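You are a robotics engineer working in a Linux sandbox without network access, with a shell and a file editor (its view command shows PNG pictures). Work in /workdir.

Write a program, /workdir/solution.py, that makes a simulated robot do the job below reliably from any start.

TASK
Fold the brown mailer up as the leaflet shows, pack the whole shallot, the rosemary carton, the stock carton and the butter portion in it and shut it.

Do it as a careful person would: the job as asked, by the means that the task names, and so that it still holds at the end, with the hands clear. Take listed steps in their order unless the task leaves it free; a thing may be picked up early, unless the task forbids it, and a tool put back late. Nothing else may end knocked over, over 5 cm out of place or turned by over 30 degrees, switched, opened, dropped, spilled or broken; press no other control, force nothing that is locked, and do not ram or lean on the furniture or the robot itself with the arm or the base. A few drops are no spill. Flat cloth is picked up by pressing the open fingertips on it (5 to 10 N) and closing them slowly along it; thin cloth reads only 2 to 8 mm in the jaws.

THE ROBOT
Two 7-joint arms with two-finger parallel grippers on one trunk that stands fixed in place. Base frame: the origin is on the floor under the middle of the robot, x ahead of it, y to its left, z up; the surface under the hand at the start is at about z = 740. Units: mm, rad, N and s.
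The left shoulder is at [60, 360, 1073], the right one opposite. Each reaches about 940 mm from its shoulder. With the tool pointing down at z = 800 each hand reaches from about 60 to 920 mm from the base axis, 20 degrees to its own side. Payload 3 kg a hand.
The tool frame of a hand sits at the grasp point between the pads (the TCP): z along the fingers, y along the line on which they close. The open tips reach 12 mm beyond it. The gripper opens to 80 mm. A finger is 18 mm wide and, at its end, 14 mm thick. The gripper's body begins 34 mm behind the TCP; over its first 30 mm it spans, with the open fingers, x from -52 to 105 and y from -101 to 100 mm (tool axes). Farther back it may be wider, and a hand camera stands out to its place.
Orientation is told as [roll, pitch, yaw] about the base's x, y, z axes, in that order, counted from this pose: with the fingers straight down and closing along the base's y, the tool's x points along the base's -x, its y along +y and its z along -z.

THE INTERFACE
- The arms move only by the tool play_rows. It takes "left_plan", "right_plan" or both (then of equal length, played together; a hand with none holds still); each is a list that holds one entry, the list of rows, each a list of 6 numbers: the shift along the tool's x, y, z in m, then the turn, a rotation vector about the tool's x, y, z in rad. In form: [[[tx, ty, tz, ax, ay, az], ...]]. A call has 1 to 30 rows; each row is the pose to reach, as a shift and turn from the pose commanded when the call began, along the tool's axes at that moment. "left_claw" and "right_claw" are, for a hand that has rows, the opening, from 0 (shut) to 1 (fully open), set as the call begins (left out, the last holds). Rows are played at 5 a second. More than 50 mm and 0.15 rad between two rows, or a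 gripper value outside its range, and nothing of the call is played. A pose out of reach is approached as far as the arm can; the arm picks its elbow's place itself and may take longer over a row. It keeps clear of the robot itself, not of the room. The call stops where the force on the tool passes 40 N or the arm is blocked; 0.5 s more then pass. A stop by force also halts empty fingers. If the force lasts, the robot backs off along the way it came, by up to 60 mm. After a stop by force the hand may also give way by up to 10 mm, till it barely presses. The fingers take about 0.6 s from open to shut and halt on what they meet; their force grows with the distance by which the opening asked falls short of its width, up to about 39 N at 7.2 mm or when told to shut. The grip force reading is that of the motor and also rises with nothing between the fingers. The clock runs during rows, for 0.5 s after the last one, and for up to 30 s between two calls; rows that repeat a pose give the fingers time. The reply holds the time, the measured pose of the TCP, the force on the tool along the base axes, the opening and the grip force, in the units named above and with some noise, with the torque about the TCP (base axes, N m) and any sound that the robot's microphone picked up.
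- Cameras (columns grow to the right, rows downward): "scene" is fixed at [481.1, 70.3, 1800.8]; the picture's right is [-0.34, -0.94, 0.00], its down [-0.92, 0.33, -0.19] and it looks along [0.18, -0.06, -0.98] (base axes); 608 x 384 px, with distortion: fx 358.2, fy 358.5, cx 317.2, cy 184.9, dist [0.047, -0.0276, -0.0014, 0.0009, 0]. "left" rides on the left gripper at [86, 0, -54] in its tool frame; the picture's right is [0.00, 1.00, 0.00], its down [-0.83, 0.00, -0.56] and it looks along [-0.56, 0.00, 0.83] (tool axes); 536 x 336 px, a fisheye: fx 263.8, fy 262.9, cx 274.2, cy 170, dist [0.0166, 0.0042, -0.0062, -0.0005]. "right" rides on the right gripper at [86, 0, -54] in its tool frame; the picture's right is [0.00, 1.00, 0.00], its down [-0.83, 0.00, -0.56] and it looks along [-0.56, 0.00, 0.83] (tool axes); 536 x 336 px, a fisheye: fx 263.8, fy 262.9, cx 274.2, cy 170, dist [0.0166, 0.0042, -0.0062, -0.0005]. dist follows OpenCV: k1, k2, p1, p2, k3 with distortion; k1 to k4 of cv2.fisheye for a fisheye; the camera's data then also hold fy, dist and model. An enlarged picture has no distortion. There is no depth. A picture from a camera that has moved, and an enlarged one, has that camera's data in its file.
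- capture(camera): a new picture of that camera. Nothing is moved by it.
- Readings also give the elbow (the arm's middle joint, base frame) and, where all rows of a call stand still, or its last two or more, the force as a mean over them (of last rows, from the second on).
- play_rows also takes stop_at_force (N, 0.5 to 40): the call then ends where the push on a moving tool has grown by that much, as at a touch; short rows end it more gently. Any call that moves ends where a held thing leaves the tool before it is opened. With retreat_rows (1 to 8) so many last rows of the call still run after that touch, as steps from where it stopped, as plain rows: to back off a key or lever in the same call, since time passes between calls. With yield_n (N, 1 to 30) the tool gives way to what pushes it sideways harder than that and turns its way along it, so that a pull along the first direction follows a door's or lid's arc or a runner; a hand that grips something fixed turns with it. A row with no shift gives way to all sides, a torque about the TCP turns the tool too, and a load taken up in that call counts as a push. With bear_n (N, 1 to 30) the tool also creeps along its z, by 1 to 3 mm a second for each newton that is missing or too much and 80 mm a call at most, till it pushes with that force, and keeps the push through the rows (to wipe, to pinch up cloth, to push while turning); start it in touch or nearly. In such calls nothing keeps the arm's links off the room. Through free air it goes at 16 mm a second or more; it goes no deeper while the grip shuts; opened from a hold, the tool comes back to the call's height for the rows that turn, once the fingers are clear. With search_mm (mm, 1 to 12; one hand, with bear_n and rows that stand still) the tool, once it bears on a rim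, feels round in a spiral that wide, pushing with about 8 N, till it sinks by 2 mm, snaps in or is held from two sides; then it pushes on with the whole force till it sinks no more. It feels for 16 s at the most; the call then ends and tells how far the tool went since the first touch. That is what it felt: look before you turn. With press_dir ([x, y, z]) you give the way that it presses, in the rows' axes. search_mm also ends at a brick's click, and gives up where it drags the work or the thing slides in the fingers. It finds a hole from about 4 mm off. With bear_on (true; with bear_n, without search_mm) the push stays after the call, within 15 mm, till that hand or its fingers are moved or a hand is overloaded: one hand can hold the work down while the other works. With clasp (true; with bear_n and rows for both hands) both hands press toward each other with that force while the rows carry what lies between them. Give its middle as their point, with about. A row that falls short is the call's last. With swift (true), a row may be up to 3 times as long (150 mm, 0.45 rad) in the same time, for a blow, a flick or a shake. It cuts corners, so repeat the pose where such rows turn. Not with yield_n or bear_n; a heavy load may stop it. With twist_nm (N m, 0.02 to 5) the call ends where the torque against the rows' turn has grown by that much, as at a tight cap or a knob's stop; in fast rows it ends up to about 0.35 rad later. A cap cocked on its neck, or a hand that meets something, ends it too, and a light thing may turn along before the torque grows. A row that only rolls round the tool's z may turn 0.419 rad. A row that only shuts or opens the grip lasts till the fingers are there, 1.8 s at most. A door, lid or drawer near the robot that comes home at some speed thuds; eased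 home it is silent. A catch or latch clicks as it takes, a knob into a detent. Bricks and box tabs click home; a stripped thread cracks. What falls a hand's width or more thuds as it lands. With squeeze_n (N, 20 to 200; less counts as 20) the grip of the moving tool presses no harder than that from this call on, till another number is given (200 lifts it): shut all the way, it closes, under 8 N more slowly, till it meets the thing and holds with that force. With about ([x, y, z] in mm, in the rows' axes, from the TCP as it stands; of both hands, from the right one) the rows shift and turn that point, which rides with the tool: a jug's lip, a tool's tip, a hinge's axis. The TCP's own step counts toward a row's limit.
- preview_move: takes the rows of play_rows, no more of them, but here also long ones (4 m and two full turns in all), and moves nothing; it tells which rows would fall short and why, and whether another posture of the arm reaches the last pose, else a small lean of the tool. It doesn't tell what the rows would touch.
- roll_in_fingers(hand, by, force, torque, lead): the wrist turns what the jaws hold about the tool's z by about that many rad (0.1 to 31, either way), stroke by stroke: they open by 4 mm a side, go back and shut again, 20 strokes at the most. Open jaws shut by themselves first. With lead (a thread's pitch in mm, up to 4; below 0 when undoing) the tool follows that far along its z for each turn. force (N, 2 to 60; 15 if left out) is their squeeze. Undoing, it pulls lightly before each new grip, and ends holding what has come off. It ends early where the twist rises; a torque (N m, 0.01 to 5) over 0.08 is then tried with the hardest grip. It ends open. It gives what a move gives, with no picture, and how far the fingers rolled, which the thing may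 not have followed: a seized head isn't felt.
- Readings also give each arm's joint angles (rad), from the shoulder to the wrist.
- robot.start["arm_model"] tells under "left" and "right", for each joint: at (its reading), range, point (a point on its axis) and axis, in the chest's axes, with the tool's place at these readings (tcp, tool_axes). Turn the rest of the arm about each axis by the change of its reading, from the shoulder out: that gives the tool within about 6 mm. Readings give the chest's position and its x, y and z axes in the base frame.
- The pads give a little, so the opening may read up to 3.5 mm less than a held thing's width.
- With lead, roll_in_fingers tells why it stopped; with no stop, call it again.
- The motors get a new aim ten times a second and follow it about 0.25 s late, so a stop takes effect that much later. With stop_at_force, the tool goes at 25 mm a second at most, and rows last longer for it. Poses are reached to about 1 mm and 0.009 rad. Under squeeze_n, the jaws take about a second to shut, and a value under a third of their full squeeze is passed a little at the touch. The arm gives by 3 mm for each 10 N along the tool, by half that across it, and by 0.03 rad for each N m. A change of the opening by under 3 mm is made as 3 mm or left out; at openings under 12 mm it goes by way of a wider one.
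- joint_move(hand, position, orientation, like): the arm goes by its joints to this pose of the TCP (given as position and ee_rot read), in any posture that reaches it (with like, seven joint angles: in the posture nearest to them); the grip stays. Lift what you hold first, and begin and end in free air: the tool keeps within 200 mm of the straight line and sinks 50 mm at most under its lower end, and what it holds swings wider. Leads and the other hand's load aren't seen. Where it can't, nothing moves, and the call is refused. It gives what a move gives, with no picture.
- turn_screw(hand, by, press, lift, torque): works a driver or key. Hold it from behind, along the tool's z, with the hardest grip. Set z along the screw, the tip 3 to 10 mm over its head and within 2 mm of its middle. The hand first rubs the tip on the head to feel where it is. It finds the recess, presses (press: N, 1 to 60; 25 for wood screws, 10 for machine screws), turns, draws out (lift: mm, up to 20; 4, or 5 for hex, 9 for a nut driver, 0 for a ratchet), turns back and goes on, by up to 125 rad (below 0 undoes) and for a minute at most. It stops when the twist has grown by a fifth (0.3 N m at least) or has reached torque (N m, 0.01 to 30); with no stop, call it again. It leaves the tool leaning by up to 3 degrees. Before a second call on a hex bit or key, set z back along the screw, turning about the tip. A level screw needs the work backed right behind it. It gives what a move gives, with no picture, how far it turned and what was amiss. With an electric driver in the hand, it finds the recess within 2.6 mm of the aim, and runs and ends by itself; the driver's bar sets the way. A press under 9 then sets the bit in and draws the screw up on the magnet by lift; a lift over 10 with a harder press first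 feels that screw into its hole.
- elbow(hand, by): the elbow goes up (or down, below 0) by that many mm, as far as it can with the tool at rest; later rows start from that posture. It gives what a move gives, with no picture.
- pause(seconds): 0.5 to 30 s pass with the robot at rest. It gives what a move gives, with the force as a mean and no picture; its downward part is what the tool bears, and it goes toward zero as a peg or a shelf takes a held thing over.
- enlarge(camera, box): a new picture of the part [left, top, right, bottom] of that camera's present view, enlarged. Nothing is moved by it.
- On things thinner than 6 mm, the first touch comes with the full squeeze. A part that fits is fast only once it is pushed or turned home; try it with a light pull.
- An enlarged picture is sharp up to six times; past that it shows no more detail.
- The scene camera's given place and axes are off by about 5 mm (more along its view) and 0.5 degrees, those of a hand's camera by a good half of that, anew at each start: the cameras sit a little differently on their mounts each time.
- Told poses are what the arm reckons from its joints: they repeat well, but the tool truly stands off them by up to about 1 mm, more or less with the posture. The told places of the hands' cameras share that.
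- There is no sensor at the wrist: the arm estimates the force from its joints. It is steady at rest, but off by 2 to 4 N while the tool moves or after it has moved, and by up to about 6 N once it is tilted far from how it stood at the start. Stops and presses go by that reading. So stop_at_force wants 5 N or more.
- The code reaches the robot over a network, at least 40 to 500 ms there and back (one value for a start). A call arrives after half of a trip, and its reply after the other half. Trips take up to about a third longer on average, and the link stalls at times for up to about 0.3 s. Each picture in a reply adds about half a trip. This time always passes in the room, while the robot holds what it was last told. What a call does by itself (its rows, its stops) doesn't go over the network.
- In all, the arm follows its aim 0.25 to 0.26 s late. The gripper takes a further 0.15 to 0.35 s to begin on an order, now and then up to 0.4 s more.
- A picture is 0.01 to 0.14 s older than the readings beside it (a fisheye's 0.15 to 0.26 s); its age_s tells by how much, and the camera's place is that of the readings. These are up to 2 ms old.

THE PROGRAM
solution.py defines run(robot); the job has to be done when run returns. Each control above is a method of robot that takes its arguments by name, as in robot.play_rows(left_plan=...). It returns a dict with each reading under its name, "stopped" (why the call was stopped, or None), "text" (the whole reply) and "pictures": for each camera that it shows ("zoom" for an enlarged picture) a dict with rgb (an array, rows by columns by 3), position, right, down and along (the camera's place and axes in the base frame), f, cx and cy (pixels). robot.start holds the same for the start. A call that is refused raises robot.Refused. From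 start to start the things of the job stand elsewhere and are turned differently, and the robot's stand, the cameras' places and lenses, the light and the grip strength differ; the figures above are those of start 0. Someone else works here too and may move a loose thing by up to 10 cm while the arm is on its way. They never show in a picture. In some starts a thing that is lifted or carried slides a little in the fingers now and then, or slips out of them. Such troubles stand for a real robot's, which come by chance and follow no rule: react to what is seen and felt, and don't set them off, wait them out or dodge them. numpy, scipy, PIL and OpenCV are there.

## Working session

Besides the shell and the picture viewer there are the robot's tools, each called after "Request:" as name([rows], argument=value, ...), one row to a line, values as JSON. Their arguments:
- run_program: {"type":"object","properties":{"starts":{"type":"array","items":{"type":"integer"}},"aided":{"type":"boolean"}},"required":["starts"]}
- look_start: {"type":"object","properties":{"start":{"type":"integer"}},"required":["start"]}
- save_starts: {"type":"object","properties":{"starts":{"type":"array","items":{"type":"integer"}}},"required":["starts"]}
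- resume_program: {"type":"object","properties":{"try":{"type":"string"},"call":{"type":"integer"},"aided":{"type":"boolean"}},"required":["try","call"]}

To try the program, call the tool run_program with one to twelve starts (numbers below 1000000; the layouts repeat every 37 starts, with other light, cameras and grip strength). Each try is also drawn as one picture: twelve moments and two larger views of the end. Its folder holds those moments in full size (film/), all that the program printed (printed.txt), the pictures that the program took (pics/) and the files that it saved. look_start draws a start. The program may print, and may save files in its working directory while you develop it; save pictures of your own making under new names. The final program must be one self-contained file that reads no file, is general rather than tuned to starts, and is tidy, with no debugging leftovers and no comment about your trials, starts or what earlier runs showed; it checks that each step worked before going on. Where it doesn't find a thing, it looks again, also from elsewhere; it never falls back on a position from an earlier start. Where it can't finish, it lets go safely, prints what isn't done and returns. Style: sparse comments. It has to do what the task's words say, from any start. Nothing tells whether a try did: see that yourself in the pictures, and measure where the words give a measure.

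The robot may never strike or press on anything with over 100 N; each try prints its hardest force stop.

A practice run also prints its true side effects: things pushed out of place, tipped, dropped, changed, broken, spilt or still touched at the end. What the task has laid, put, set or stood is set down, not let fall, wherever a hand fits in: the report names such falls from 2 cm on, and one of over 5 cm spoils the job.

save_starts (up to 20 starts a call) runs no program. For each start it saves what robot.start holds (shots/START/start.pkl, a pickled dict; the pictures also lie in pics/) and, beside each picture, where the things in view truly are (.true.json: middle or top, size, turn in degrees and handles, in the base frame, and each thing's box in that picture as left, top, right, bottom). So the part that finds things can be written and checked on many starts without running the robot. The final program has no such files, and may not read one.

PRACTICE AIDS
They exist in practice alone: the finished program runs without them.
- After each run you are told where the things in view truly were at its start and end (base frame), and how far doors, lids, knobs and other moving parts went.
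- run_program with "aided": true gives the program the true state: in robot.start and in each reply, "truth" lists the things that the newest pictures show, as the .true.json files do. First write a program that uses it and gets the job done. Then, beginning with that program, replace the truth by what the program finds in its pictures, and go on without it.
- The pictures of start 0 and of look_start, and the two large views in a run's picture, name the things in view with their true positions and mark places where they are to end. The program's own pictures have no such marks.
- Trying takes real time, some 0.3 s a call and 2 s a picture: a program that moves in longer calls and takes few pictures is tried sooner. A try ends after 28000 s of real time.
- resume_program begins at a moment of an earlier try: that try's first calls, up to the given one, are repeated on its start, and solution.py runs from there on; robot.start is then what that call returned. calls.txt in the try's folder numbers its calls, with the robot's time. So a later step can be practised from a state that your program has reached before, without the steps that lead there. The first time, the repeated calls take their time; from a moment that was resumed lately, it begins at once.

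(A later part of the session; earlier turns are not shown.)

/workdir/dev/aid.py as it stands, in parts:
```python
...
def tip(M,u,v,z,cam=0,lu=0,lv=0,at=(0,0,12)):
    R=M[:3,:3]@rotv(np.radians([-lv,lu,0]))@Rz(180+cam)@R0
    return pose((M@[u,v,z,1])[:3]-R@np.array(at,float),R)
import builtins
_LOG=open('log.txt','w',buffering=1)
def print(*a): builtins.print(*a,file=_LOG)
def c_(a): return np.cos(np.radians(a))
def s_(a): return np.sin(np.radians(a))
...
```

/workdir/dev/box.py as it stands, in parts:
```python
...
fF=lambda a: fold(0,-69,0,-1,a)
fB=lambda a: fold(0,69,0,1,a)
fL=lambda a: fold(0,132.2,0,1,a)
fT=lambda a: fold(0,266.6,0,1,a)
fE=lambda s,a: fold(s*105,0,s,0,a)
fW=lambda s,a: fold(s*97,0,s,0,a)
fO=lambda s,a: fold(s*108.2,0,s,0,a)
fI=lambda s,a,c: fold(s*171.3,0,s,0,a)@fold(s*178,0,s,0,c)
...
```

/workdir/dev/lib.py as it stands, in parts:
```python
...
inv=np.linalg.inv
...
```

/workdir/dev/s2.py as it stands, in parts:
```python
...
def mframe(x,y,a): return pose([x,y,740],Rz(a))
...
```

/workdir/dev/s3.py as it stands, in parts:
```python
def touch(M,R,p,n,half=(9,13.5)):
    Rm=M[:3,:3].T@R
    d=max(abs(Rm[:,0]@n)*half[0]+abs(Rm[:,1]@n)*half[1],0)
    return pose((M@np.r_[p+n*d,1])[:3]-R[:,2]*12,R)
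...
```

View /workdir/view/a.png

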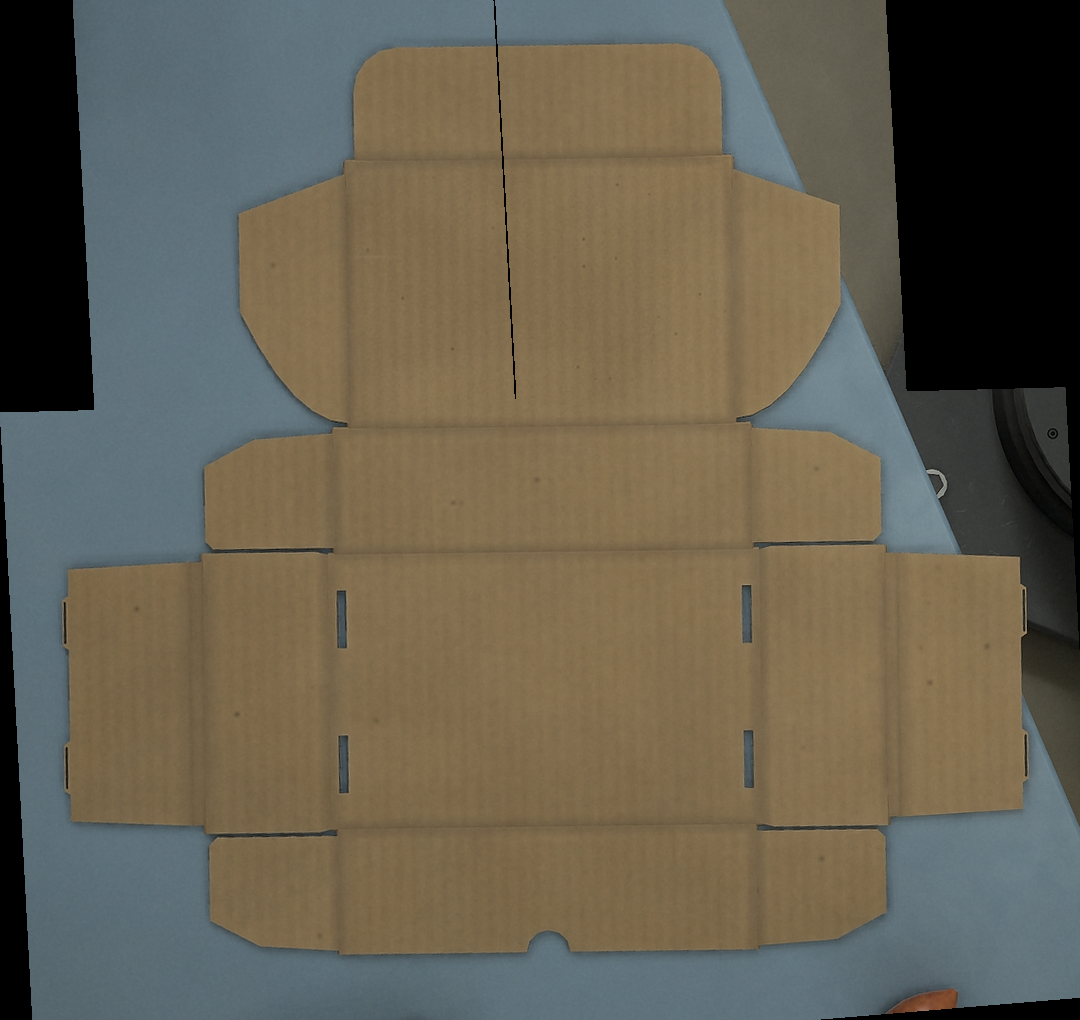

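```bash
cd /workdir
cat > dev/clr.py <<'E'
def _rect(a,b,c,d): return [(a,c),(b,c),(b,d),(a,d)]
_EAR=[(105,72),(169,72),(169,114),(145,127),(105,130)]
_WING=[(97,133.5),(107,136),(124.5,150),(140,172.5),(150.3,191),(150.3,239.5),(97,258)]
def panels(A):
    g=lambda k:A.get(k,0); F=fF(g('F')); B=fB(g('B')); L=B@fL(g('lid'))
    P={'base':(np.eye(4),_rect(-108,108,-69,69)),'F':(F,_rect(-105,105,-132,-69)),'B':(B,_rect(-105,105,69,132.2)),'lid':(L,_rect(-97,97,132.2,266.6)),
       'tuck':(L@fT(g('tuck')),[(-92,266.6),(92,266.6),(92,305),(86,317),(72,323),(-72,323),(-86,317),(-92,305)])}
    for s,n in ((-1,'L'),(1,'R')):
        m=lambda Q,sv=1:[(s*u,sv*v) for u,v in Q]; O=fO(s,g(n+'O'))
        P[n+'Fe']=(F@fE(s,g(n+'Fe')),m(_EAR,-1)); P[n+'Be']=(B@fE(s,g(n+'Be')),m(_EAR)); P[n+'W']=(L@fW(s,g(n+'W')),m(_WING))
        P[n+'O']=(O,m(_rect(108.2,171.3,-70,70))); P[n+'I']=(O@fI(s,g(n+'T'),g(n+'I')),m([(178,-66),(239,-63),(239,63),(178,66)]))
    return P
def _grid(x0,x1,y0,y1,z0,z1,d=7):
    ax=[np.linspace(a,b,max(2,int(abs(b-a)/d)+1)) for a,b in ((x0,x1),(y0,y1),(z0,z1))]
    G=np.stack(np.meshgrid(*ax,indexing='ij'),-1); m=np.ones(G.shape[:3],bool); m[1:-1,1:-1,1:-1]=False
    return G[m]
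def _cyl(r,z0,z1): return np.array([[r*c_(a),r*s_(a),z] for a in range(0,360,12) for z in np.arange(z0,z1+1,10)])
_k=np.arange(120)+.5; _S=np.c_[np.sqrt(1-(1-_k/60)**2)*np.cos(_k*2.4),np.sqrt(1-(1-_k/60)**2)*np.sin(_k*2.4),1-_k/60]
_FIX={'body':np.r_[_grid(-17,17,-103,103,-50,-34),_grid(-24,24,-103,103,-112,-50)],'bbox':_grid(-52,-28,-16,16,-85,-44),'cam':np.r_[_S*21+[94,0,-66],_grid(24,80,-8,8,-100,-72)],'l7':np.r_[_cyl(45,-260,-105),_grid(-30,30,-92,92,-165,-115,12)]}
def hand_parts(w):
    t=_grid(-9,9,0,13.5,-6,12,4.5); f=np.array([[x,y+(-6-z)*0.66,z] for x in (-9,0,9) for y in (2,13.5) for z in np.arange(-25,-5,4.)]+[[x,y,z] for x in(-9,9) for y in (8,26) for z in (-29,-34)])
    both=lambda Q:np.r_[Q+[0,w/2,0],(Q+[0,w/2,0])*[1,-1,1]]
    return dict(_FIX,tip=both(t),fing=both(f))
def _pdist(Q,poly):
    poly=np.array(poly,float); a=poly; e=np.roll(poly,-1,0)-a; d=Q[:,None,:2]-a
    t=np.clip((d*e).sum(-1)/(e*e).sum(-1),0,1); D=np.linalg.norm(d-t[...,None]*e,axis=-1).min(1)
    cr=e[:,0]*d[...,1]-e[:,1]*d[...,0]; D[(cr>=0).all(1)|(cr<=0).all(1)]=0
    return np.hypot(D,Q[:,2]-1.6)-1.6
def clr(T,w,M,A,lim=10):
    X=inv(M)@T; out={}; PN=panels(A)
    for pn,Q in hand_parts(w).items():
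        Q=Q@X[:3,:3].T+X[:3,3]
        if Q[:,2].min()<lim: out[pn+'-table']=round(Q[:,2].min())
        for k,(F,poly) in PN.items():
            I=inv(F); d=_pdist(Q@I[:3,:3].T+I[:3,3],poly).min()
            if d<lim: out[pn+'-'+k]=round(d)
    return out
E
cat > dev/off.py <<'E'
import sys,builtins
for f in ('lib','aid','box','s2','s3','clr'): exec(open(f'/workdir/dev/{f}.py').read().replace("open('log.txt','w',buffering=1)","sys.stdout"))
M=mframe(500,0,-90)
E
cat > dev/t1.py <<'E'
exec(open('dev/off.py').read())
s=-1
for A in (64,72):
  for lean0,r0,sg,lv in ((36,55,36,0),(33,55,34,0),(30,56,32,0),(33,55,32,-15)):
    print('--',A,lean0,r0,sg,lv)
    for e,extra in ((0,12),(0,0),(20,0),(45,0),(90,0),(135,0)):
        X=fB(A)@fE(s,e); lean=np.interp(e,[20,80],[lean0,25]); r=np.interp(e,[0,45],[r0,45])
        R=tip(M,0,0,0,180,s*lean,lv)[:3,:3]
        T=touch(M,R,(X@[s*(105+r),69+np.interp(e,[0,45],[sg,27]),-extra,1])[:3],-X[:3,2])
        print(e,extra,clr(T,0,M,dict(F=90,B=A,LFe=80,LBe=e),7))
E
python3 dev/t1.py
```

```text
-- 64 36 55 36 0
0 12 {'bbox-LW': 6, 'tip-LBe': 6, 'fing-LBe': 3}
0 0 {'bbox-LW': 5, 'tip-LBe': -2, 'fing-LBe': 5}
20 0 {'tip-LBe': -1, 'fing-LBe': 1}
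45 0 {'tip-LBe': 0, 'fing-LBe': 1}
90 0 {'body-LW': -2, 'tip-LBe': 0}
135 0 {'body-lid': -1, 'body-LW': -2, 'l7-LW': 6, 'tip-LBe': 0}
-- 64 33 55 34 0
0 12 {'bbox-LW': 4, 'tip-LBe': 5, 'fing-LBe': 1}
0 0 {'bbox-LW': 3, 'tip-LBe': -2, 'fing-LBe': 3}
20 0 {'tip-LBe': -1, 'fing-LBe': 2}
45 0 {'tip-LBe': 0, 'fing-LBe': 0}
90 0 {'body-LW': -2, 'tip-LBe': 0}
135 0 {'body-lid': -1, 'body-LW': -2, 'l7-LW': 6, 'tip-LBe': 0}
-- 64 30 56 32 0
0 12 {'bbox-LW': 3, 'tip-LBe': 5, 'fing-LBe': -1}
0 0 {'bbox-LW': 2, 'tip-LBe': -1, 'fing-LBe': 2}
20 0 {'tip-LBe': -2, 'fing-LBe': 2}
45 0 {'tip-LBe': 0, 'fing-LBe': 0}
90 0 {'body-LW': -2, 'tip-LBe': 0}
135 0 {'body-lid': -1, 'body-LW': -2, 'l7-LW': 6, 'tip-LBe': 0}
-- 64 33 55 32 -15
0 12 {'tip-LBe': 2, 'fing-LBe': -2}
0 0 {'tip-LBe': -1, 'fing-LBe': 0}
20 0 {'tip-LBe': -2, 'fing-LBe': 0}
45 0 {'tip-LBe': -1, 'fing-LBe': 0}
90 0 {'body-LW': -1, 'tip-LBe': 0}
135 0 {'body-F': -1, 'body-lid': -2, 'body-LFe': 0, 'body-LW': -2, 'tip-LBe': 0}
-- 72 36 55 36 0
0 12 {'bbox-LW': 7, 'fing-LBe': 6}
0 0 {'bbox-LW': 4, 'tip-LBe': -1, 'fing-LBe': 4}
20 0 {'tip-LBe': -1, 'fing-LBe': 1}
45 0 {'tip-LBe': 0, 'fing-LBe': 2}
90 0 {'body-LW': -1, 'l7-LW': 3, 'tip-LBe': 0}
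135 0 {'body-lid': -1, 'body-LW': -1, 'l7-LW': 0, 'tip-LBe': 0}
-- 72 33 55 34 0
0 12 {'bbox-LW': 5, 'fing-LBe': 5}
0 0 {'bbox-LW': 2, 'tip-LBe': -2, 'fing-LBe': 3}
20 0 {'tip-LBe': -1, 'fing-LBe': 0}
45 0 {'tip-LBe': 0, 'fing-LBe': 2}
90 0 {'body-LW': -1, 'l7-LW': 3, 'tip-LBe': 0}
135 0 {'body-lid': -1, 'body-LW': -1, 'l7-LW': 0, 'tip-LBe': 0}
-- 72 30 56 32 0
0 12 {'bbox-LW': 3, 'fing-LBe': 3}
0 0 {'bbox-LW': 1, 'tip-LBe': -1, 'fing-LBe': 4}
20 0 {'tip-LBe': -1, 'fing-LBe': 0}
45 0 {'tip-LBe': 0, 'fing-LBe': 1}
90 0 {'body-LW': -1, 'l7-LW': 3, 'tip-LBe': 0}
135 0 {'body-lid': -1, 'body-LW': -1, 'l7-LW': 0, 'tip-LBe': 0}
-- 72 33 55 32 -15
0 12 {'bbox-LW': 5, 'tip-LBe': 3, 'fing-LBe': 0}
0 0 {'tip-LBe': -1, 'fing-LBe': -1}
20 0 {'tip-LBe': -1, 'fing-LBe': 0}
45 0 {'tip-LBe': 0, 'fing-LBe': -1}
90 0 {'body-LW': -1, 'tip-LBe': 0}
135 0 {'body-F': 0, 'body-lid': -1, 'body-LFe': -1, 'body-LW': -1, 'tip-LBe': 0}
```

```bash
cd /workdir; ls dev; wc -l dev/*.py; cat dev/lib.py dev/aid.py
```

```text
aid.py
box.py
clr.py
e1.py
e2.py
e3.py
e4.py
last.sh
lib.py
m.py
mk.sh
montage.py
off.py
pics.py
s1.py
s2.py
s3.py
t1.py
util.py
   69 dev/aid.py
   37 dev/box.py
   37 dev/clr.py
   15 dev/e1.py
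   24 dev/e2.py
   21 dev/e3.py
   19 dev/e4.py
   63 dev/lib.py
    7 dev/m.py
   14 dev/montage.py
    3 dev/off.py
   15 dev/pics.py
   70 dev/s1.py
   50 dev/s2.py
   24 dev/s3.py
   10 dev/t1.py
   27 dev/util.py
  505 total
import numpy as np, cv2
from scipy.spatial.transform import Rotation as Rot
R0 = np.diag([-1.0, 1.0, -1.0])
def rotv(v): return Rot.from_rotvec(np.asarray(v,float)).as_matrix()
def logv(R): return Rot.from_matrix(R).as_rotvec()
def Rx(a): return rotv([np.radians(a),0,0])
def Ry(a): return rotv([0,np.radians(a),0])
def Rz(a): return rotv([0,0,np.radians(a)])
def pose(p,R=np.eye(3)):
    T=np.eye(4); T[:3,:3]=R; T[:3,3]=p; return T
inv=np.linalg.inv
def blend(A,B,t):
    return pose(A[:3,3]+(B[:3,3]-A[:3,3])*t, A[:3,:3]@rotv(logv(A[:3,:3].T@B[:3,:3])*t))
NEUTRAL={'left':-np.pi/2,'right':np.pi/2}
def split(h,T):
    Q=T[:3,:3]@R0; z=Q[:,2]; ax=np.array([-z[1],z[0],0.0]); n=np.linalg.norm(ax)
    sw=ax/n*np.arctan2(n,z[2]) if n>1e-9 else ax*0
    W=rotv(-sw)@Q; yaw=np.arctan2(W[1,0],W[0,0])
    return np.r_[T[:3,3],sw[:2],(yaw-NEUTRAL[h]+np.pi)%(2*np.pi)-np.pi+NEUTRAL[h]]
def join(x): return pose(x[:3],rotv([x[3],x[4],0])@rotv([0,0,x[5]])@R0)
def gap(A,B): return np.linalg.norm(A[:3,3]-B[:3,3]), np.linalg.norm(logv(A[:3,:3].T@B[:3,:3]))
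def notes(r): return ' / '.join(l for l in r['text'].split('\n') if not l.startswith(('left_','right_','time','chest')) and 'joints allow' not in l)
class Bot:
    def __init__(s,robot):
        s.robot=robot; s.r=dict(robot.start); s.cmd={h:s.at(h) for h in ('left','right')}; s.n=0
    def at(s,h): return pose(s.r[h+'_position'],Rot.from_euler('xyz',s.r[h+'_ee_rot']).as_matrix()@R0)
    def force(s,h): return np.array(s.r[h+'_wrist_force'])
    def take(s,r):
        s.n+=1; s.r.update(r); return r
    def play(s,plans,claws={},**kw):
        a=dict(kw)
        for h,P in plans.items():
            I=inv(s.cmd[h]); a[h+'_plan']=[[[float(v) for v in np.r_[(I@T)[:3,3]/1000,logv((I@T)[:3,:3])]] for T in P]]
            if h in claws: a[h+'_claw']=float(claws[h])
        r=s.take(s.robot.play_rows(**a))
        for h,P in plans.items():
            d,an=gap(P[-1],s.at(h))
            if (d>12 or an>0.08) and not r['stopped'] and not kw: print('SHORT',h,round(d),round(an,2),notes(r)); d=99
            s.cmd[h]=s.at(h) if r['stopped'] or d>12 or 'bear_n' in kw or 'yield_n' in kw else P[-1]
        if r['stopped'] and 'passed its limit' in r['text']: s.cmd={h:s.at(h) for h in s.cmd}
        return r
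    def go(s,left=None,right=None,v=45,w=0.14,claws={},hold=0,**kw):
        W={h:(P if isinstance(P,list) else [P]) for h,P in (('left',left),('right',right)) if P is not None}
        K=max(len(P) for P in W.values()); rows={h:[] for h in W}; last={h:s.cmd[h] for h in W}
        for k in range(K):
            tg={h:W[h][min(k,len(W[h])-1)] for h in W}
            a={h:split(h,last[h]) for h in W}; d={h:split(h,tg[h])-a[h] for h in W}
            n=max(1,int(np.ceil(max(max(np.linalg.norm(x[:3])/v,(np.linalg.norm(x[3:5])+abs(x[5]))/w) for x in d.values())-1e-6)))
            for h in W: rows[h]+=[join(a[h]+d[h]*(i+1)/n) for i in range(n)]
            last=tg
        for h in W: rows[h]+=[rows[h][-1]]*hold
        N=len(rows[h])
        for i in range(0,N,30):
            r=s.play({h:rows[h][i:i+30] for h in W},claws if i==0 else {},**kw)
            if r['stopped']: break
        return r
    def claw(s,h,c,n=4,**kw): return s.play({h:[s.cmd[h]]*n},{h:c},**kw)
    def pic(s,c): s.n+=1; return s.robot.capture(camera=c)['pictures'][c]
    def zoom(s,c,box): s.n+=1; return s.robot.enlarge(camera=c,box=[int(v) for v in box])['pictures']['zoom']
    def truth(s): return {t['name']:t for t in s.r.get('truth',[])}
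    def show(s,h,tag=''):
        print(s.n,tag,h,s.r[h+'_position'],'F',s.r[h+'_wrist_force'],'T',s.r[h+'_torque'],'w',s.r[h+'_grip_width'],s.r['stopped'] or '')
def down(p,yaw=0,pitch=0,roll=0): return pose(p,Rz(yaw)@Ry(pitch)@Rx(roll)@R0)
SHORT={'front wall':'F','back wall':'B','lid':'lid','tuck flap':'tuck','left front ear':'LFe','right front ear':'RFe','left back ear':'LBe','right back ear':'RBe','left outer wall':'LO','right outer wall':'RO','left wall top':'LT','right wall top':'RT','left inner wall':'LI','right inner wall':'RI','left lid wing':'LW','right lid wing':'RW'}
def angles(b):
    t=b.truth(); m=t.get('brown mailer',{})
    return ' '.join(f"{v}={t['brown mailer '+k]['now']:.0f}" for k,v in SHORT.items() if 'brown mailer '+k in t and abs(t['brown mailer '+k]['now'])>0.5)+f" | {m.get('centre')} {m.get('yaw')} {m.get('tilt')}"
def true_frame(b):
    t=b.truth(); m=t['brown mailer']; c=np.array(m['centre'],float); a=m['yaw']
    loc={'left outer wall':(-108.2,0),'right outer wall':(108.2,0),'front wall':(0,-69),'back wall':(0,69)}
    for k,l in (('left inner wall',(-178,0)),('right inner wall',(178,0)),('lid',(0,132.2)),('tuck flap',(0,266.6))):
        if 'brown mailer '+k in t and abs(t['brown mailer '+k]['pivot'][2]-741.6)<1.5: loc[k]=l
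    A=[(0,0)];B=[c[:2]]
    for k,l in loc.items():
        if 'brown mailer '+k in t: A.append(l); B.append(t['brown mailer '+k]['pivot'][:2])
    A=np.array(A,float);B=np.array(B,float)
    if len(A)>2:
        a0=A-A.mean(0); b0=B-B.mean(0); a=np.degrees(np.arctan2((a0[:,0]*b0[:,1]-a0[:,1]*b0[:,0]).sum(),(a0*b0).sum()))
        c[:2]=B.mean(0)-Rz(a)[:2,:2]@A.mean(0)
    return pose([c[0],c[1],740],Rz(a))
def st(b,h,tag='',M=None):
    p=np.array(b.r[h+'_position']); F=b.force(h)
    if M is not None: p=(inv(M)@np.r_[p,1])[:3]; F=M[:3,:3].T@F
    snd=notes(b.r).replace("the force on the tool changed by as much as was asked; the commanded pose now lies on the row's line, as far along as the tool got",'touch')
    print(b.n,tag,h[0],np.round(p,1).tolist(),'F',np.round(F,1).tolist(),'w',b.r[h+'_grip_width'],angles(b),snd)
def tip(M,u,v,z,cam=0,lu=0,lv=0,at=(0,0,12)):
    R=M[:3,:3]@rotv(np.radians([-lv,lu,0]))@Rz(180+cam)@R0
    return pose((M@[u,v,z,1])[:3]-R@np.array(at,float),R)
import builtins
_LOG=open('log.txt','w',buffering=1)
def print(*a): builtins.print(*a,file=_LOG)
def c_(a): return np.cos(np.radians(a))
def s_(a): return np.sin(np.radians(a))
def press(b,h,T,n=20):
    up=pose([0,0,10])@T; b.go(**{h:up})
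    b.go(**{h:pose([0,0,-5])@T},v=2,stop_at_force=6)
    return b.play({h:[b.cmd[h]]*3},bear_n=n,bear_on=True,press_dir=[float(x) for x in b.cmd[h][:3,:3].T@[0,0,-1]])
def _box(x0,x1,y0,y1,z0,z1): return np.array([[x0,y0,z0],[x1,y1,z1]],float)
HANDBOX=[_box(-24,24,-104,104,-115,-34),_box(-52,-28,-16,16,-85,-44),_box(76,113,-16,16,-85,-48),_box(24,80,-8,8,-100,-68),_box(-45,45,-45,45,-260,-105),_box(-30,30,-92,92,-165,-115),_box(-10,10,-60,60,-34,12)]
_PTS=np.concatenate([np.stack(np.meshgrid(*[np.linspace(B[0,i],B[1,i],max(2,int((B[1,i]-B[0,i])/14))) for i in range(3)]),-1).reshape(-1,3) for B in HANDBOX])
def hand_gap(A,B):
    d=1e9
    for T in (inv(A)@B,inv(B)@A):
        P=_PTS@T[:3,:3].T+T[:3,3]
        for X in HANDBOX: d=min(d,np.linalg.norm(np.maximum(0,np.maximum(X[0]-P,P-X[1])),axis=1).min())
    return d
_play=Bot.play
def _checked(s,plans,claws={},**kw):
    n=len(next(iter(plans.values())))
    g=min(hand_gap(*[plans[h][i] if h in plans else s.cmd[h] for h in ('left','right')]) for i in list(range(0,n,3))+[n-1])
    if g<15: print('GAP',round(g))
    r=_play(s,plans,claws,**kw)
    if 'would meet' in r['text'] or (r['stopped'] and 'stop_at_force' not in kw): print('ABORT',s.n,notes(r)[:200]); raise Quit
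    return r
Bot.play=_checked
class Quit(Exception): pass
def run(robot):
    b=Bot(robot)
    try: main(b)
    except Quit: b.pic('scene'); b.pic('left'); b.pic('right')
def lean_on(b,h,T,n=20):
    b.go(**{h:pose([0,0,8])@T},v=20,hold=1); f0=b.force(h)[2]
    b.go(**{h:pose([0,0,-n*0.22])@T},v=4,hold=2)
    f=b.force(h)[2]-f0
    if abs(f-n)>4: b.go(**{h:pose([0,0,(f-n)*0.25])@b.cmd[h]},hold=2)
def st2(b,tag,M):
    o=[]
    for h in ('left','right'):
        p=(inv(M)@np.r_[b.r[h+'_position'],1])[:3]; F=M[:3,:3].T@b.force(h)
        o.append(h[0]+'(%.1f %.1f %.1f) F(%.0f %.0f %.0f)'%(*p,*F))
    d=inv(M)@true_frame(b)
    print(b.n,tag,*o,angles(b).split('|')[0],'d(%.1f %.1f %.1f)'%(d[0,3],d[1,3],np.degrees(np.arctan2(d[1,0],d[0,0]))),'z',b.truth()['brown mailer']['centre'][2],notes(b.r)[:90])
```

```bash
cd /workdir; cat dev/box.py dev/s1.py dev/s2.py dev/s3.py dev/m.py
```

```text
SHOWQ=False
def fold(u,v,nu,nv,a):
    p=np.array([u,v,1.6]); R=rotv(np.radians(a)*np.array([nv,-nu,0.0]))
    return pose(p-R@p,R)
fF=lambda a: fold(0,-69,0,-1,a)
fB=lambda a: fold(0,69,0,1,a)
fL=lambda a: fold(0,132.2,0,1,a)
fT=lambda a: fold(0,266.6,0,1,a)
fE=lambda s,a: fold(s*105,0,s,0,a)
fW=lambda s,a: fold(s*97,0,s,0,a)
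fO=lambda s,a: fold(s*108.2,0,s,0,a)
fI=lambda s,a,c: fold(s*171.3,0,s,0,a)@fold(s*178,0,s,0,c)
def axes(x,z):
    x=np.array(x,float); z=np.array(z,float); z/=np.linalg.norm(z); x=x-z*(x@z); x/=np.linalg.norm(x)
    return np.c_[x,np.cross(z,x),z]
def gripF(u,cam,depth=22,lean=0):
    R=axes([cam,0,0],[-s_(lean),c_(lean),0])
    return pose([u,-132+depth-12,1.6],R)
def back(T,d): return T@pose([0,0,-d])
def up(T,d): return pose([0,0,d])@T
def ang(b,k): return b.truth().get('brown mailer '+k,{}).get('now',np.nan)
def wait(b,s): b.take(b.robot.pause(seconds=s))
def frame3(b):
    m=b.truth()['brown mailer']; return m['centre'],m['yaw'],m['tilt']
def st3(b,tag,M,hs=('left','right')):
    o=[]
    for h in hs:
        p=(inv(M)@np.r_[b.r[h+'_position'],1])[:3]; F=M[:3,:3].T@b.force(h)
        o.append(h[0]+'(%.0f %.0f %.0f) F(%.0f %.0f %.0f) w%.1f'%(*p,*F,b.r[h+'_grip_width'])+(' q'+str(np.round(np.degrees(b.r[h+'_joint angles'])).astype(int).tolist()).replace(' ','') if SHOWQ else ''))
    m=b.truth().get('brown mailer'); c=''
    if m: c='c(%.0f %.0f %.0f) y%.0f t%.0f'%(*(inv(M)@np.r_[m['centre'],1])[:3],(m['yaw']-np.degrees(np.arctan2(M[1,0],M[0,0]))+180)%360-180,m['tilt'])
    print(b.n,tag,*o,angles(b).split('|')[0],c,notes(b.r)[:90])
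def rows_of(b,h,P):
    I=inv(b.cmd[h]); return [[[float(v) for v in np.r_[(I@T)[:3,3]/1000,logv((I@T)[:3,:3])]] for T in P]]
def preview(b,**plans):
    r=b.robot.preview_move(**{h+'_plan':rows_of(b,h,P) for h,P in plans.items()}); b.n+=1
    return r['text']
def ang(b,k): return b.truth().get('brown mailer '+k,{}).get('now',np.nan)
def wait(b,s): b.take(b.robot.pause(seconds=s))
def front_wall(b,P,H):
    M=true_frame(b); U=-30
    b.go(**{P:tip(M,U,-160,120,0),H:tip(M,U,15,120,90,0,25)},claws={P:0,H:1})
    b.go(**{H:tip(M,U,15,12,90,0,25,(9,0,12))})
    b.go(**{H:tip(M,U,15,3.2-10,90,0,25,(9,0,12))},v=4,hold=2)
    T=lambda v,z,l=0: tip(M,U,v,z,0,0,-l,at=(0,-13.5,12))
    M=true_frame(b)
    b.go(**{P:[T(-140,15),T(-136,3),T(-135,0)]},v=8,hold=1)
    b.go(**{P:T(-129,0)},v=2,hold=1)
    b.go(**{P:[T(-69-(60-min(a,6)*0.3)*c_(a),63*s_(a)) for a in range(2,41,2)]},hold=1); st2(b,'lift',M)
    b.go(**{P:[T(-150,45),T(-142,20),T(-140,4)]},v=10,hold=1)
    def path(a):
        l=np.clip((a-15)*0.75,0,30); e=12; push=2
        d=np.array([-c_(a),s_(a)]); n=np.array([-s_(a),-c_(a)]); C=np.array([-69,1.6])+63*d+1.6*n
        p=C-e*(np.array([-s_(l),c_(l)]) if 90-a>l else d)+[push,0]
        return T(p[0],p[1],l)
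    M=true_frame(b)
    b.go(**{P:[path(a) for a in range(15,96,4)]},hold=1); st2(b,'up',M); wait(b,10)
    b.go(**{P:[path(a) for a in (85,75,65)]+[T(-145,55,30),T(-145,110,20)]},v=15); st2(b,'away',M)
    b.go(**{H:[tip(M,U,15,20,90,0,25,(9,0,12)),tip(M,U,200,150,90)]})
def chain(B,d,f,s,off=1.6):
    p=np.array([69,1.6])+63.2*np.array([c_(B),s_(B)])+134.4*np.array([c_(B+d),s_(B+d)]); a=B+d+f
    return p+s*np.array([c_(a),s_(a)])+off*np.array([s_(a),-c_(a)])
def lid_lift(b,F,B):
    M=true_frame(b)
    T=lambda v,z: tip(M,0,v,z,0,at=(0,13.5,12))
    b.go(**{F:tip(M,0,-20,110,-90),B:T(335,60)},claws={F:1,B:0})
    b.go(**{F:tip(M,0,-20,10,-90),B:T(330,10)})
    b.go(**{F:tip(M,0,-20,3.2-8,-90),B:T(327,0)},v=4,hold=2); st2(b,'hold',M)
    M=true_frame(b)
    b.go(**{B:T(321,0)},v=2,hold=1); st2(b,'edge',M)
    R=lambda a: 251.5-min(a,2)*0.5-(a/30)**2*8
    b.go(**{B:[T(69+R(a)*c_(a),R(a)*s_(a)) for a in np.r_[0.5:3:0.5,3:34:1.5]]},hold=1); st2(b,'lift',M)
    wait(b,8)
    b.go(**{B:[T(69+R(a)*c_(a),R(a)*s_(a)) for a in (27,22,17)]+[T(345,75)]},v=15,hold=1); st2(b,'free',M)
def lid_raise(b,F,B):
    M=true_frame(b)
    T=lambda v,z,l: tip(M,0,v,z,90,0,l,at=(-9,0,12))
    b.go(**{B:[T(345,75,25),T(340,20,25)]},claws={B:1})
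    b.go(**{B:T(322,18,27)},v=8); st2(b,'under',M)
    for a,d,l in ((3,19,42),(10,25,50),(20,31,50),(35,35,50),(55,40,50)):
        b.go(**{B:T(*chain(a,d,3,32),l)},v=6,w=0.06,hold=1); st2(b,f'{a},{d}',M)
    wait(b,8)
    b.go(**{B:[T(*chain(a,d,3,32),50) for a,d in ((45,33),(35,26),(25,20))]+[T(300,150,45)]},v=15,hold=1); st2(b,'free',M)
def wall_pt(a,s=52): return np.array([69,1.6])+s*np.array([c_(a),s_(a)])+1.6*np.array([s_(a),-c_(a)])
def plough(b,F,B):
    M=true_frame(b)
    T=lambda v,z,l: tip(M,0,v,z,90,0,l,at=(-9,0,12))
    b.go(**{B:[T(260,42,38),T(190,42,38)]},v=25)
    for v in (160,135,115):
        b.go(**{B:T(v,42,38)},v=6,hold=1); st2(b,f'v{v}',M)
    for a in (55,75,95):
        b.go(**{B:[T(*wall_pt(x),38) for x in (a-10,a-5,a) if x>=50]},v=4,hold=1); st2(b,f'a{a}',M)
    wait(b,8)
    b.go(**{B:[T(*wall_pt(x),38) for x in (85,75,65,58)]},v=8,hold=1); st2(b,'free',M)
def squeeze(b,F,B):
    M=true_frame(b)
    TB=lambda a: tip(M,0,*wall_pt(a),90,0,38,at=(-9,0,12))
    TF=lambda a: tip(M,0,*(wall_pt(a)*[-1,1]),-90,0,-38,at=(-9,0,12))
    b.go(**{F:[tip(M,0,-20,90,-90),tip(M,0,-130,90,-90,0,-30),tip(M,0,-135,45,-90,0,-38,at=(-9,0,12))]},v=25)
    b.go(**{F:TF(58)},v=6,hold=1); st2(b,'front',M)
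    for a in (78,98,118,128,138):
        al=np.linspace(a-(20 if a<120 else 10),a,6)[1:]
        b.go(**{F:[TF(x) for x in al],B:[TB(x) for x in al]},hold=1); st2(b,f'a{a}',M)
    b.pic('scene'); wait(b,12)
    al=np.arange(133,64,-5)
    b.go(**{F:[TF(x) for x in al],B:[TB(x) for x in al]},hold=1)
    b.go(**{F:tip(M,0,-170,100,-90,0,-30),B:tip(M,0,200,100,90,0,30)}); st2(b,'free',M)
def lerp(keys,n):
    keys=np.array(keys,float)
    return [k0+(k1-k0)*t for k0,k1 in zip(keys,keys[1:]) for t in np.linspace(0,1,n+1)[1:]]
SG={'left':1,'right':-1}
def home(h): return down([450,380*SG[h],1000],0)
def far(h): return down([330,600*SG[h],1050],0)
def high(T,z=1060): return up(T,max(0,z-T[2,3]))
def near_yaw(h,a,per=180):
    c=-45*SG[h]; return (a-c+per/2)%per-per/2+c
def move_item(b,h,name,xy,yaw,z=0):
    t=b.truth()[name]; c=t['centre']; a=near_yaw(h,t['yaw']); a2=near_yaw(h,yaw)
    b.go(**{h:[down([c[0],c[1],880],a),down([c[0],c[1],755],a)]},claws={h:0.9},hold=1); b.claw(h,0,6,squeeze_n=25)
    b.go(**{h:[down([c[0],c[1],820],a),down([*xy,820],a2),down([*xy,756+z],a2)]},hold=1); b.claw(h,0.9,4,squeeze_n=200)
    b.go(**{h:down([*xy,900],a2)})
def mframe(x,y,a): return pose([x,y,740],Rz(a))
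def drag(b,h,A,B,G,pv=90):
    a0=np.degrees(np.arctan2(A[1,0],A[0,0])); d=inv(A)@B; da=np.degrees(np.arctan2(d[1,0],d[0,0]))
    p0,p1=(A@[0,pv,0,1])[:3],(B@[0,pv,0,1])[:3]
    n=int(max(2,abs(da)/4,np.linalg.norm(p1-p0)/15))
    b.go(**{h:[up(pose(p0+(p1-p0)*t,Rz(a0+da*t))@pose([0,-pv,0])@G,3) for t in np.linspace(0,1,n+1)]+[B@G]},hold=1)
def grab_front(b,h,o,s,MB):
    M=true_frame(b); G=gripF(s*26,s)
    T=M@fF(55)@G
    b.go(**{h:[up(back(T,60),60),back(T,40)],o:home(o)},claws={h:0.4,o:1})
    b.go(**{h:T},v=15,hold=1); b.claw(h,0,5); st3(b,'pinch',M)
    drag(b,h,M,MB,fF(55)@G)
def back_fold(b,h,o,s,M):
    G=gripF(s*26,s)
    H=lambda v,z: tip(M,0,v,z,90,0,27,(9,0,12))
    b.go(**{o:[H(308,120),H(308,12)]})
    b.go(**{o:H(308,3.2-7)},v=2,hold=1); st3(b,'hold',M); print('CALL',b.n)
    P=lambda B,F,c=0: M@fold(0,69,0,-1,B)@pose([0,-c,0])@fF(F)@G
    def run(keys,n=5,**kw):
        for k0,k1 in zip(keys,keys[1:]):
            b.go(**{h:[P(*k) for k in lerp([k0,k1],n)]},v=12,w=0.08,hold=1); st3(b,str(k1),M,[h])
    run([(0,55,0),(10,60,-2),(20,65,-4),(45,55,-4),(70,28,-4),(87,12,-7)])
    b.go(**{o:[H(310,20),H(370,120),down([330,600*SG[o],1050],0)]}); st3(b,'free',M); print('CALL',b.n)
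    run([(87,12,-7),(110,15,-7),(125,15,-7),(138,15,-7)])
    b.pic('scene'); wait(b,12)
    run([(138,15,-7),(110,15,-6),(85,20,-3),(60,30,0),(30,45,0),(0,70,0)])
    run([(0,70,0),(0,100,0),(0,115,0),(0,127,0)])
    wait(b,12)
    run([(0,127,0),(0,75,0)]); b.claw(h,0.4,4); st3(b,'open',M,[h])
    b.go(**{h:[back(b.cmd[h],60),home(h)]}); st3(b,'away',M,[h]); print('CALL',b.n)
def turn(b,h,s,MC):
    M=true_frame(b); G=gripF(s*26,s); T=M@fF(75)@G
    o='left' if h=='right' else 'right'; b.go(**{o:far(o)})
    b.go(**{h:[high(back(T,60)),back(T,40)]},claws={h:0.4}); b.go(**{h:T},v=15,hold=1); b.claw(h,0,5); st3(b,'pinch',M,[h])
    b.go(**{h:M@fF(88)@G})
    drag(b,h,M,MC,fF(88)@G,0); st3(b,'turned',MC,[h]); print('CALL',b.n)
def touch(M,R,p,n,half=(9,13.5)):
    Rm=M[:3,:3].T@R
    d=max(abs(Rm[:,0]@n)*half[0]+abs(Rm[:,1]@n)*half[1],0)
    return pose((M@np.r_[p+n*d,1])[:3]-R[:,2]*12,R)
def hold_front(b,h,s,M,u=45,lean=25,F=90,depth=7,a0=75):
    G=gripF(s*u,s,21,lean)
    if b.r[h+'_grip_width']<10:
        b.go(**{h:M@fF(a0)@gripF(s*26,s)}); b.claw(h,0.3,3)
    else: b.go(**{h:[high(M@fF(a0)@back(G,60)),M@fF(a0)@back(G,50)]},claws={h:0.3})
    b.go(**{h:M@fF(a0)@G},v=15,hold=1); b.claw(h,0,4)
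    b.go(**{h:M@fF(F)@G}); b.go(**{h:up(M@fF(F)@G,-depth)},v=2,hold=1); st3(b,'hold',M,[h])
def ear(b,w,s,M,back_,A,top=135):
    W=fB(A) if back_ else fF(A); sv=1 if back_ else -1
    def T(e,r=45,extra=0):
        X=W@fE(s,e); lean=np.interp(e,[20,80],[42,25]) if back_ else 25
        R=tip(M,0,0,0,0 if s>0 else 180,s*lean)[:3,:3]
        return touch(M,R,(X@[s*(105+r),sv*(69+27),-extra,1])[:3],-X[:3,2])
    out=lambda X,d,z=0: pose(M[:3,:3]@[s*d,0,z])@X
    S=T(0,50,12)
    b.go(**{w:[out(S,70,60),S]},v=25,claws={w:0})
    for e0,e1 in ((0,45),(45,90),(90,top)):
        b.go(**{w:[T(e,np.interp(e,[0,40],[50,45])) for e in np.linspace(e0,e1,7)[1:]]},v=8,hold=1); st3(b,f'e{e1}',M,[w])
    wait(b,10)
    b.go(**{w:[T(e) for e in np.arange(top-10,59,-10)]+[out(T(60),60,50)]},v=15); st3(b,'off',M)
def main(b):
    M=true_frame(b)
    hold_front(b,'right',1,M); M=true_frame(b)
    b.go(left=[down([480,330,1000],-90)])
    ear(b,'left',-1,M,False,90); print('CALL',b.n)
    ear(b,'left',-1,M,True,65); print('CALL',b.n)
    b.go(left=tip(M,-250,0,110,180,-45)); b.pic('left')
```

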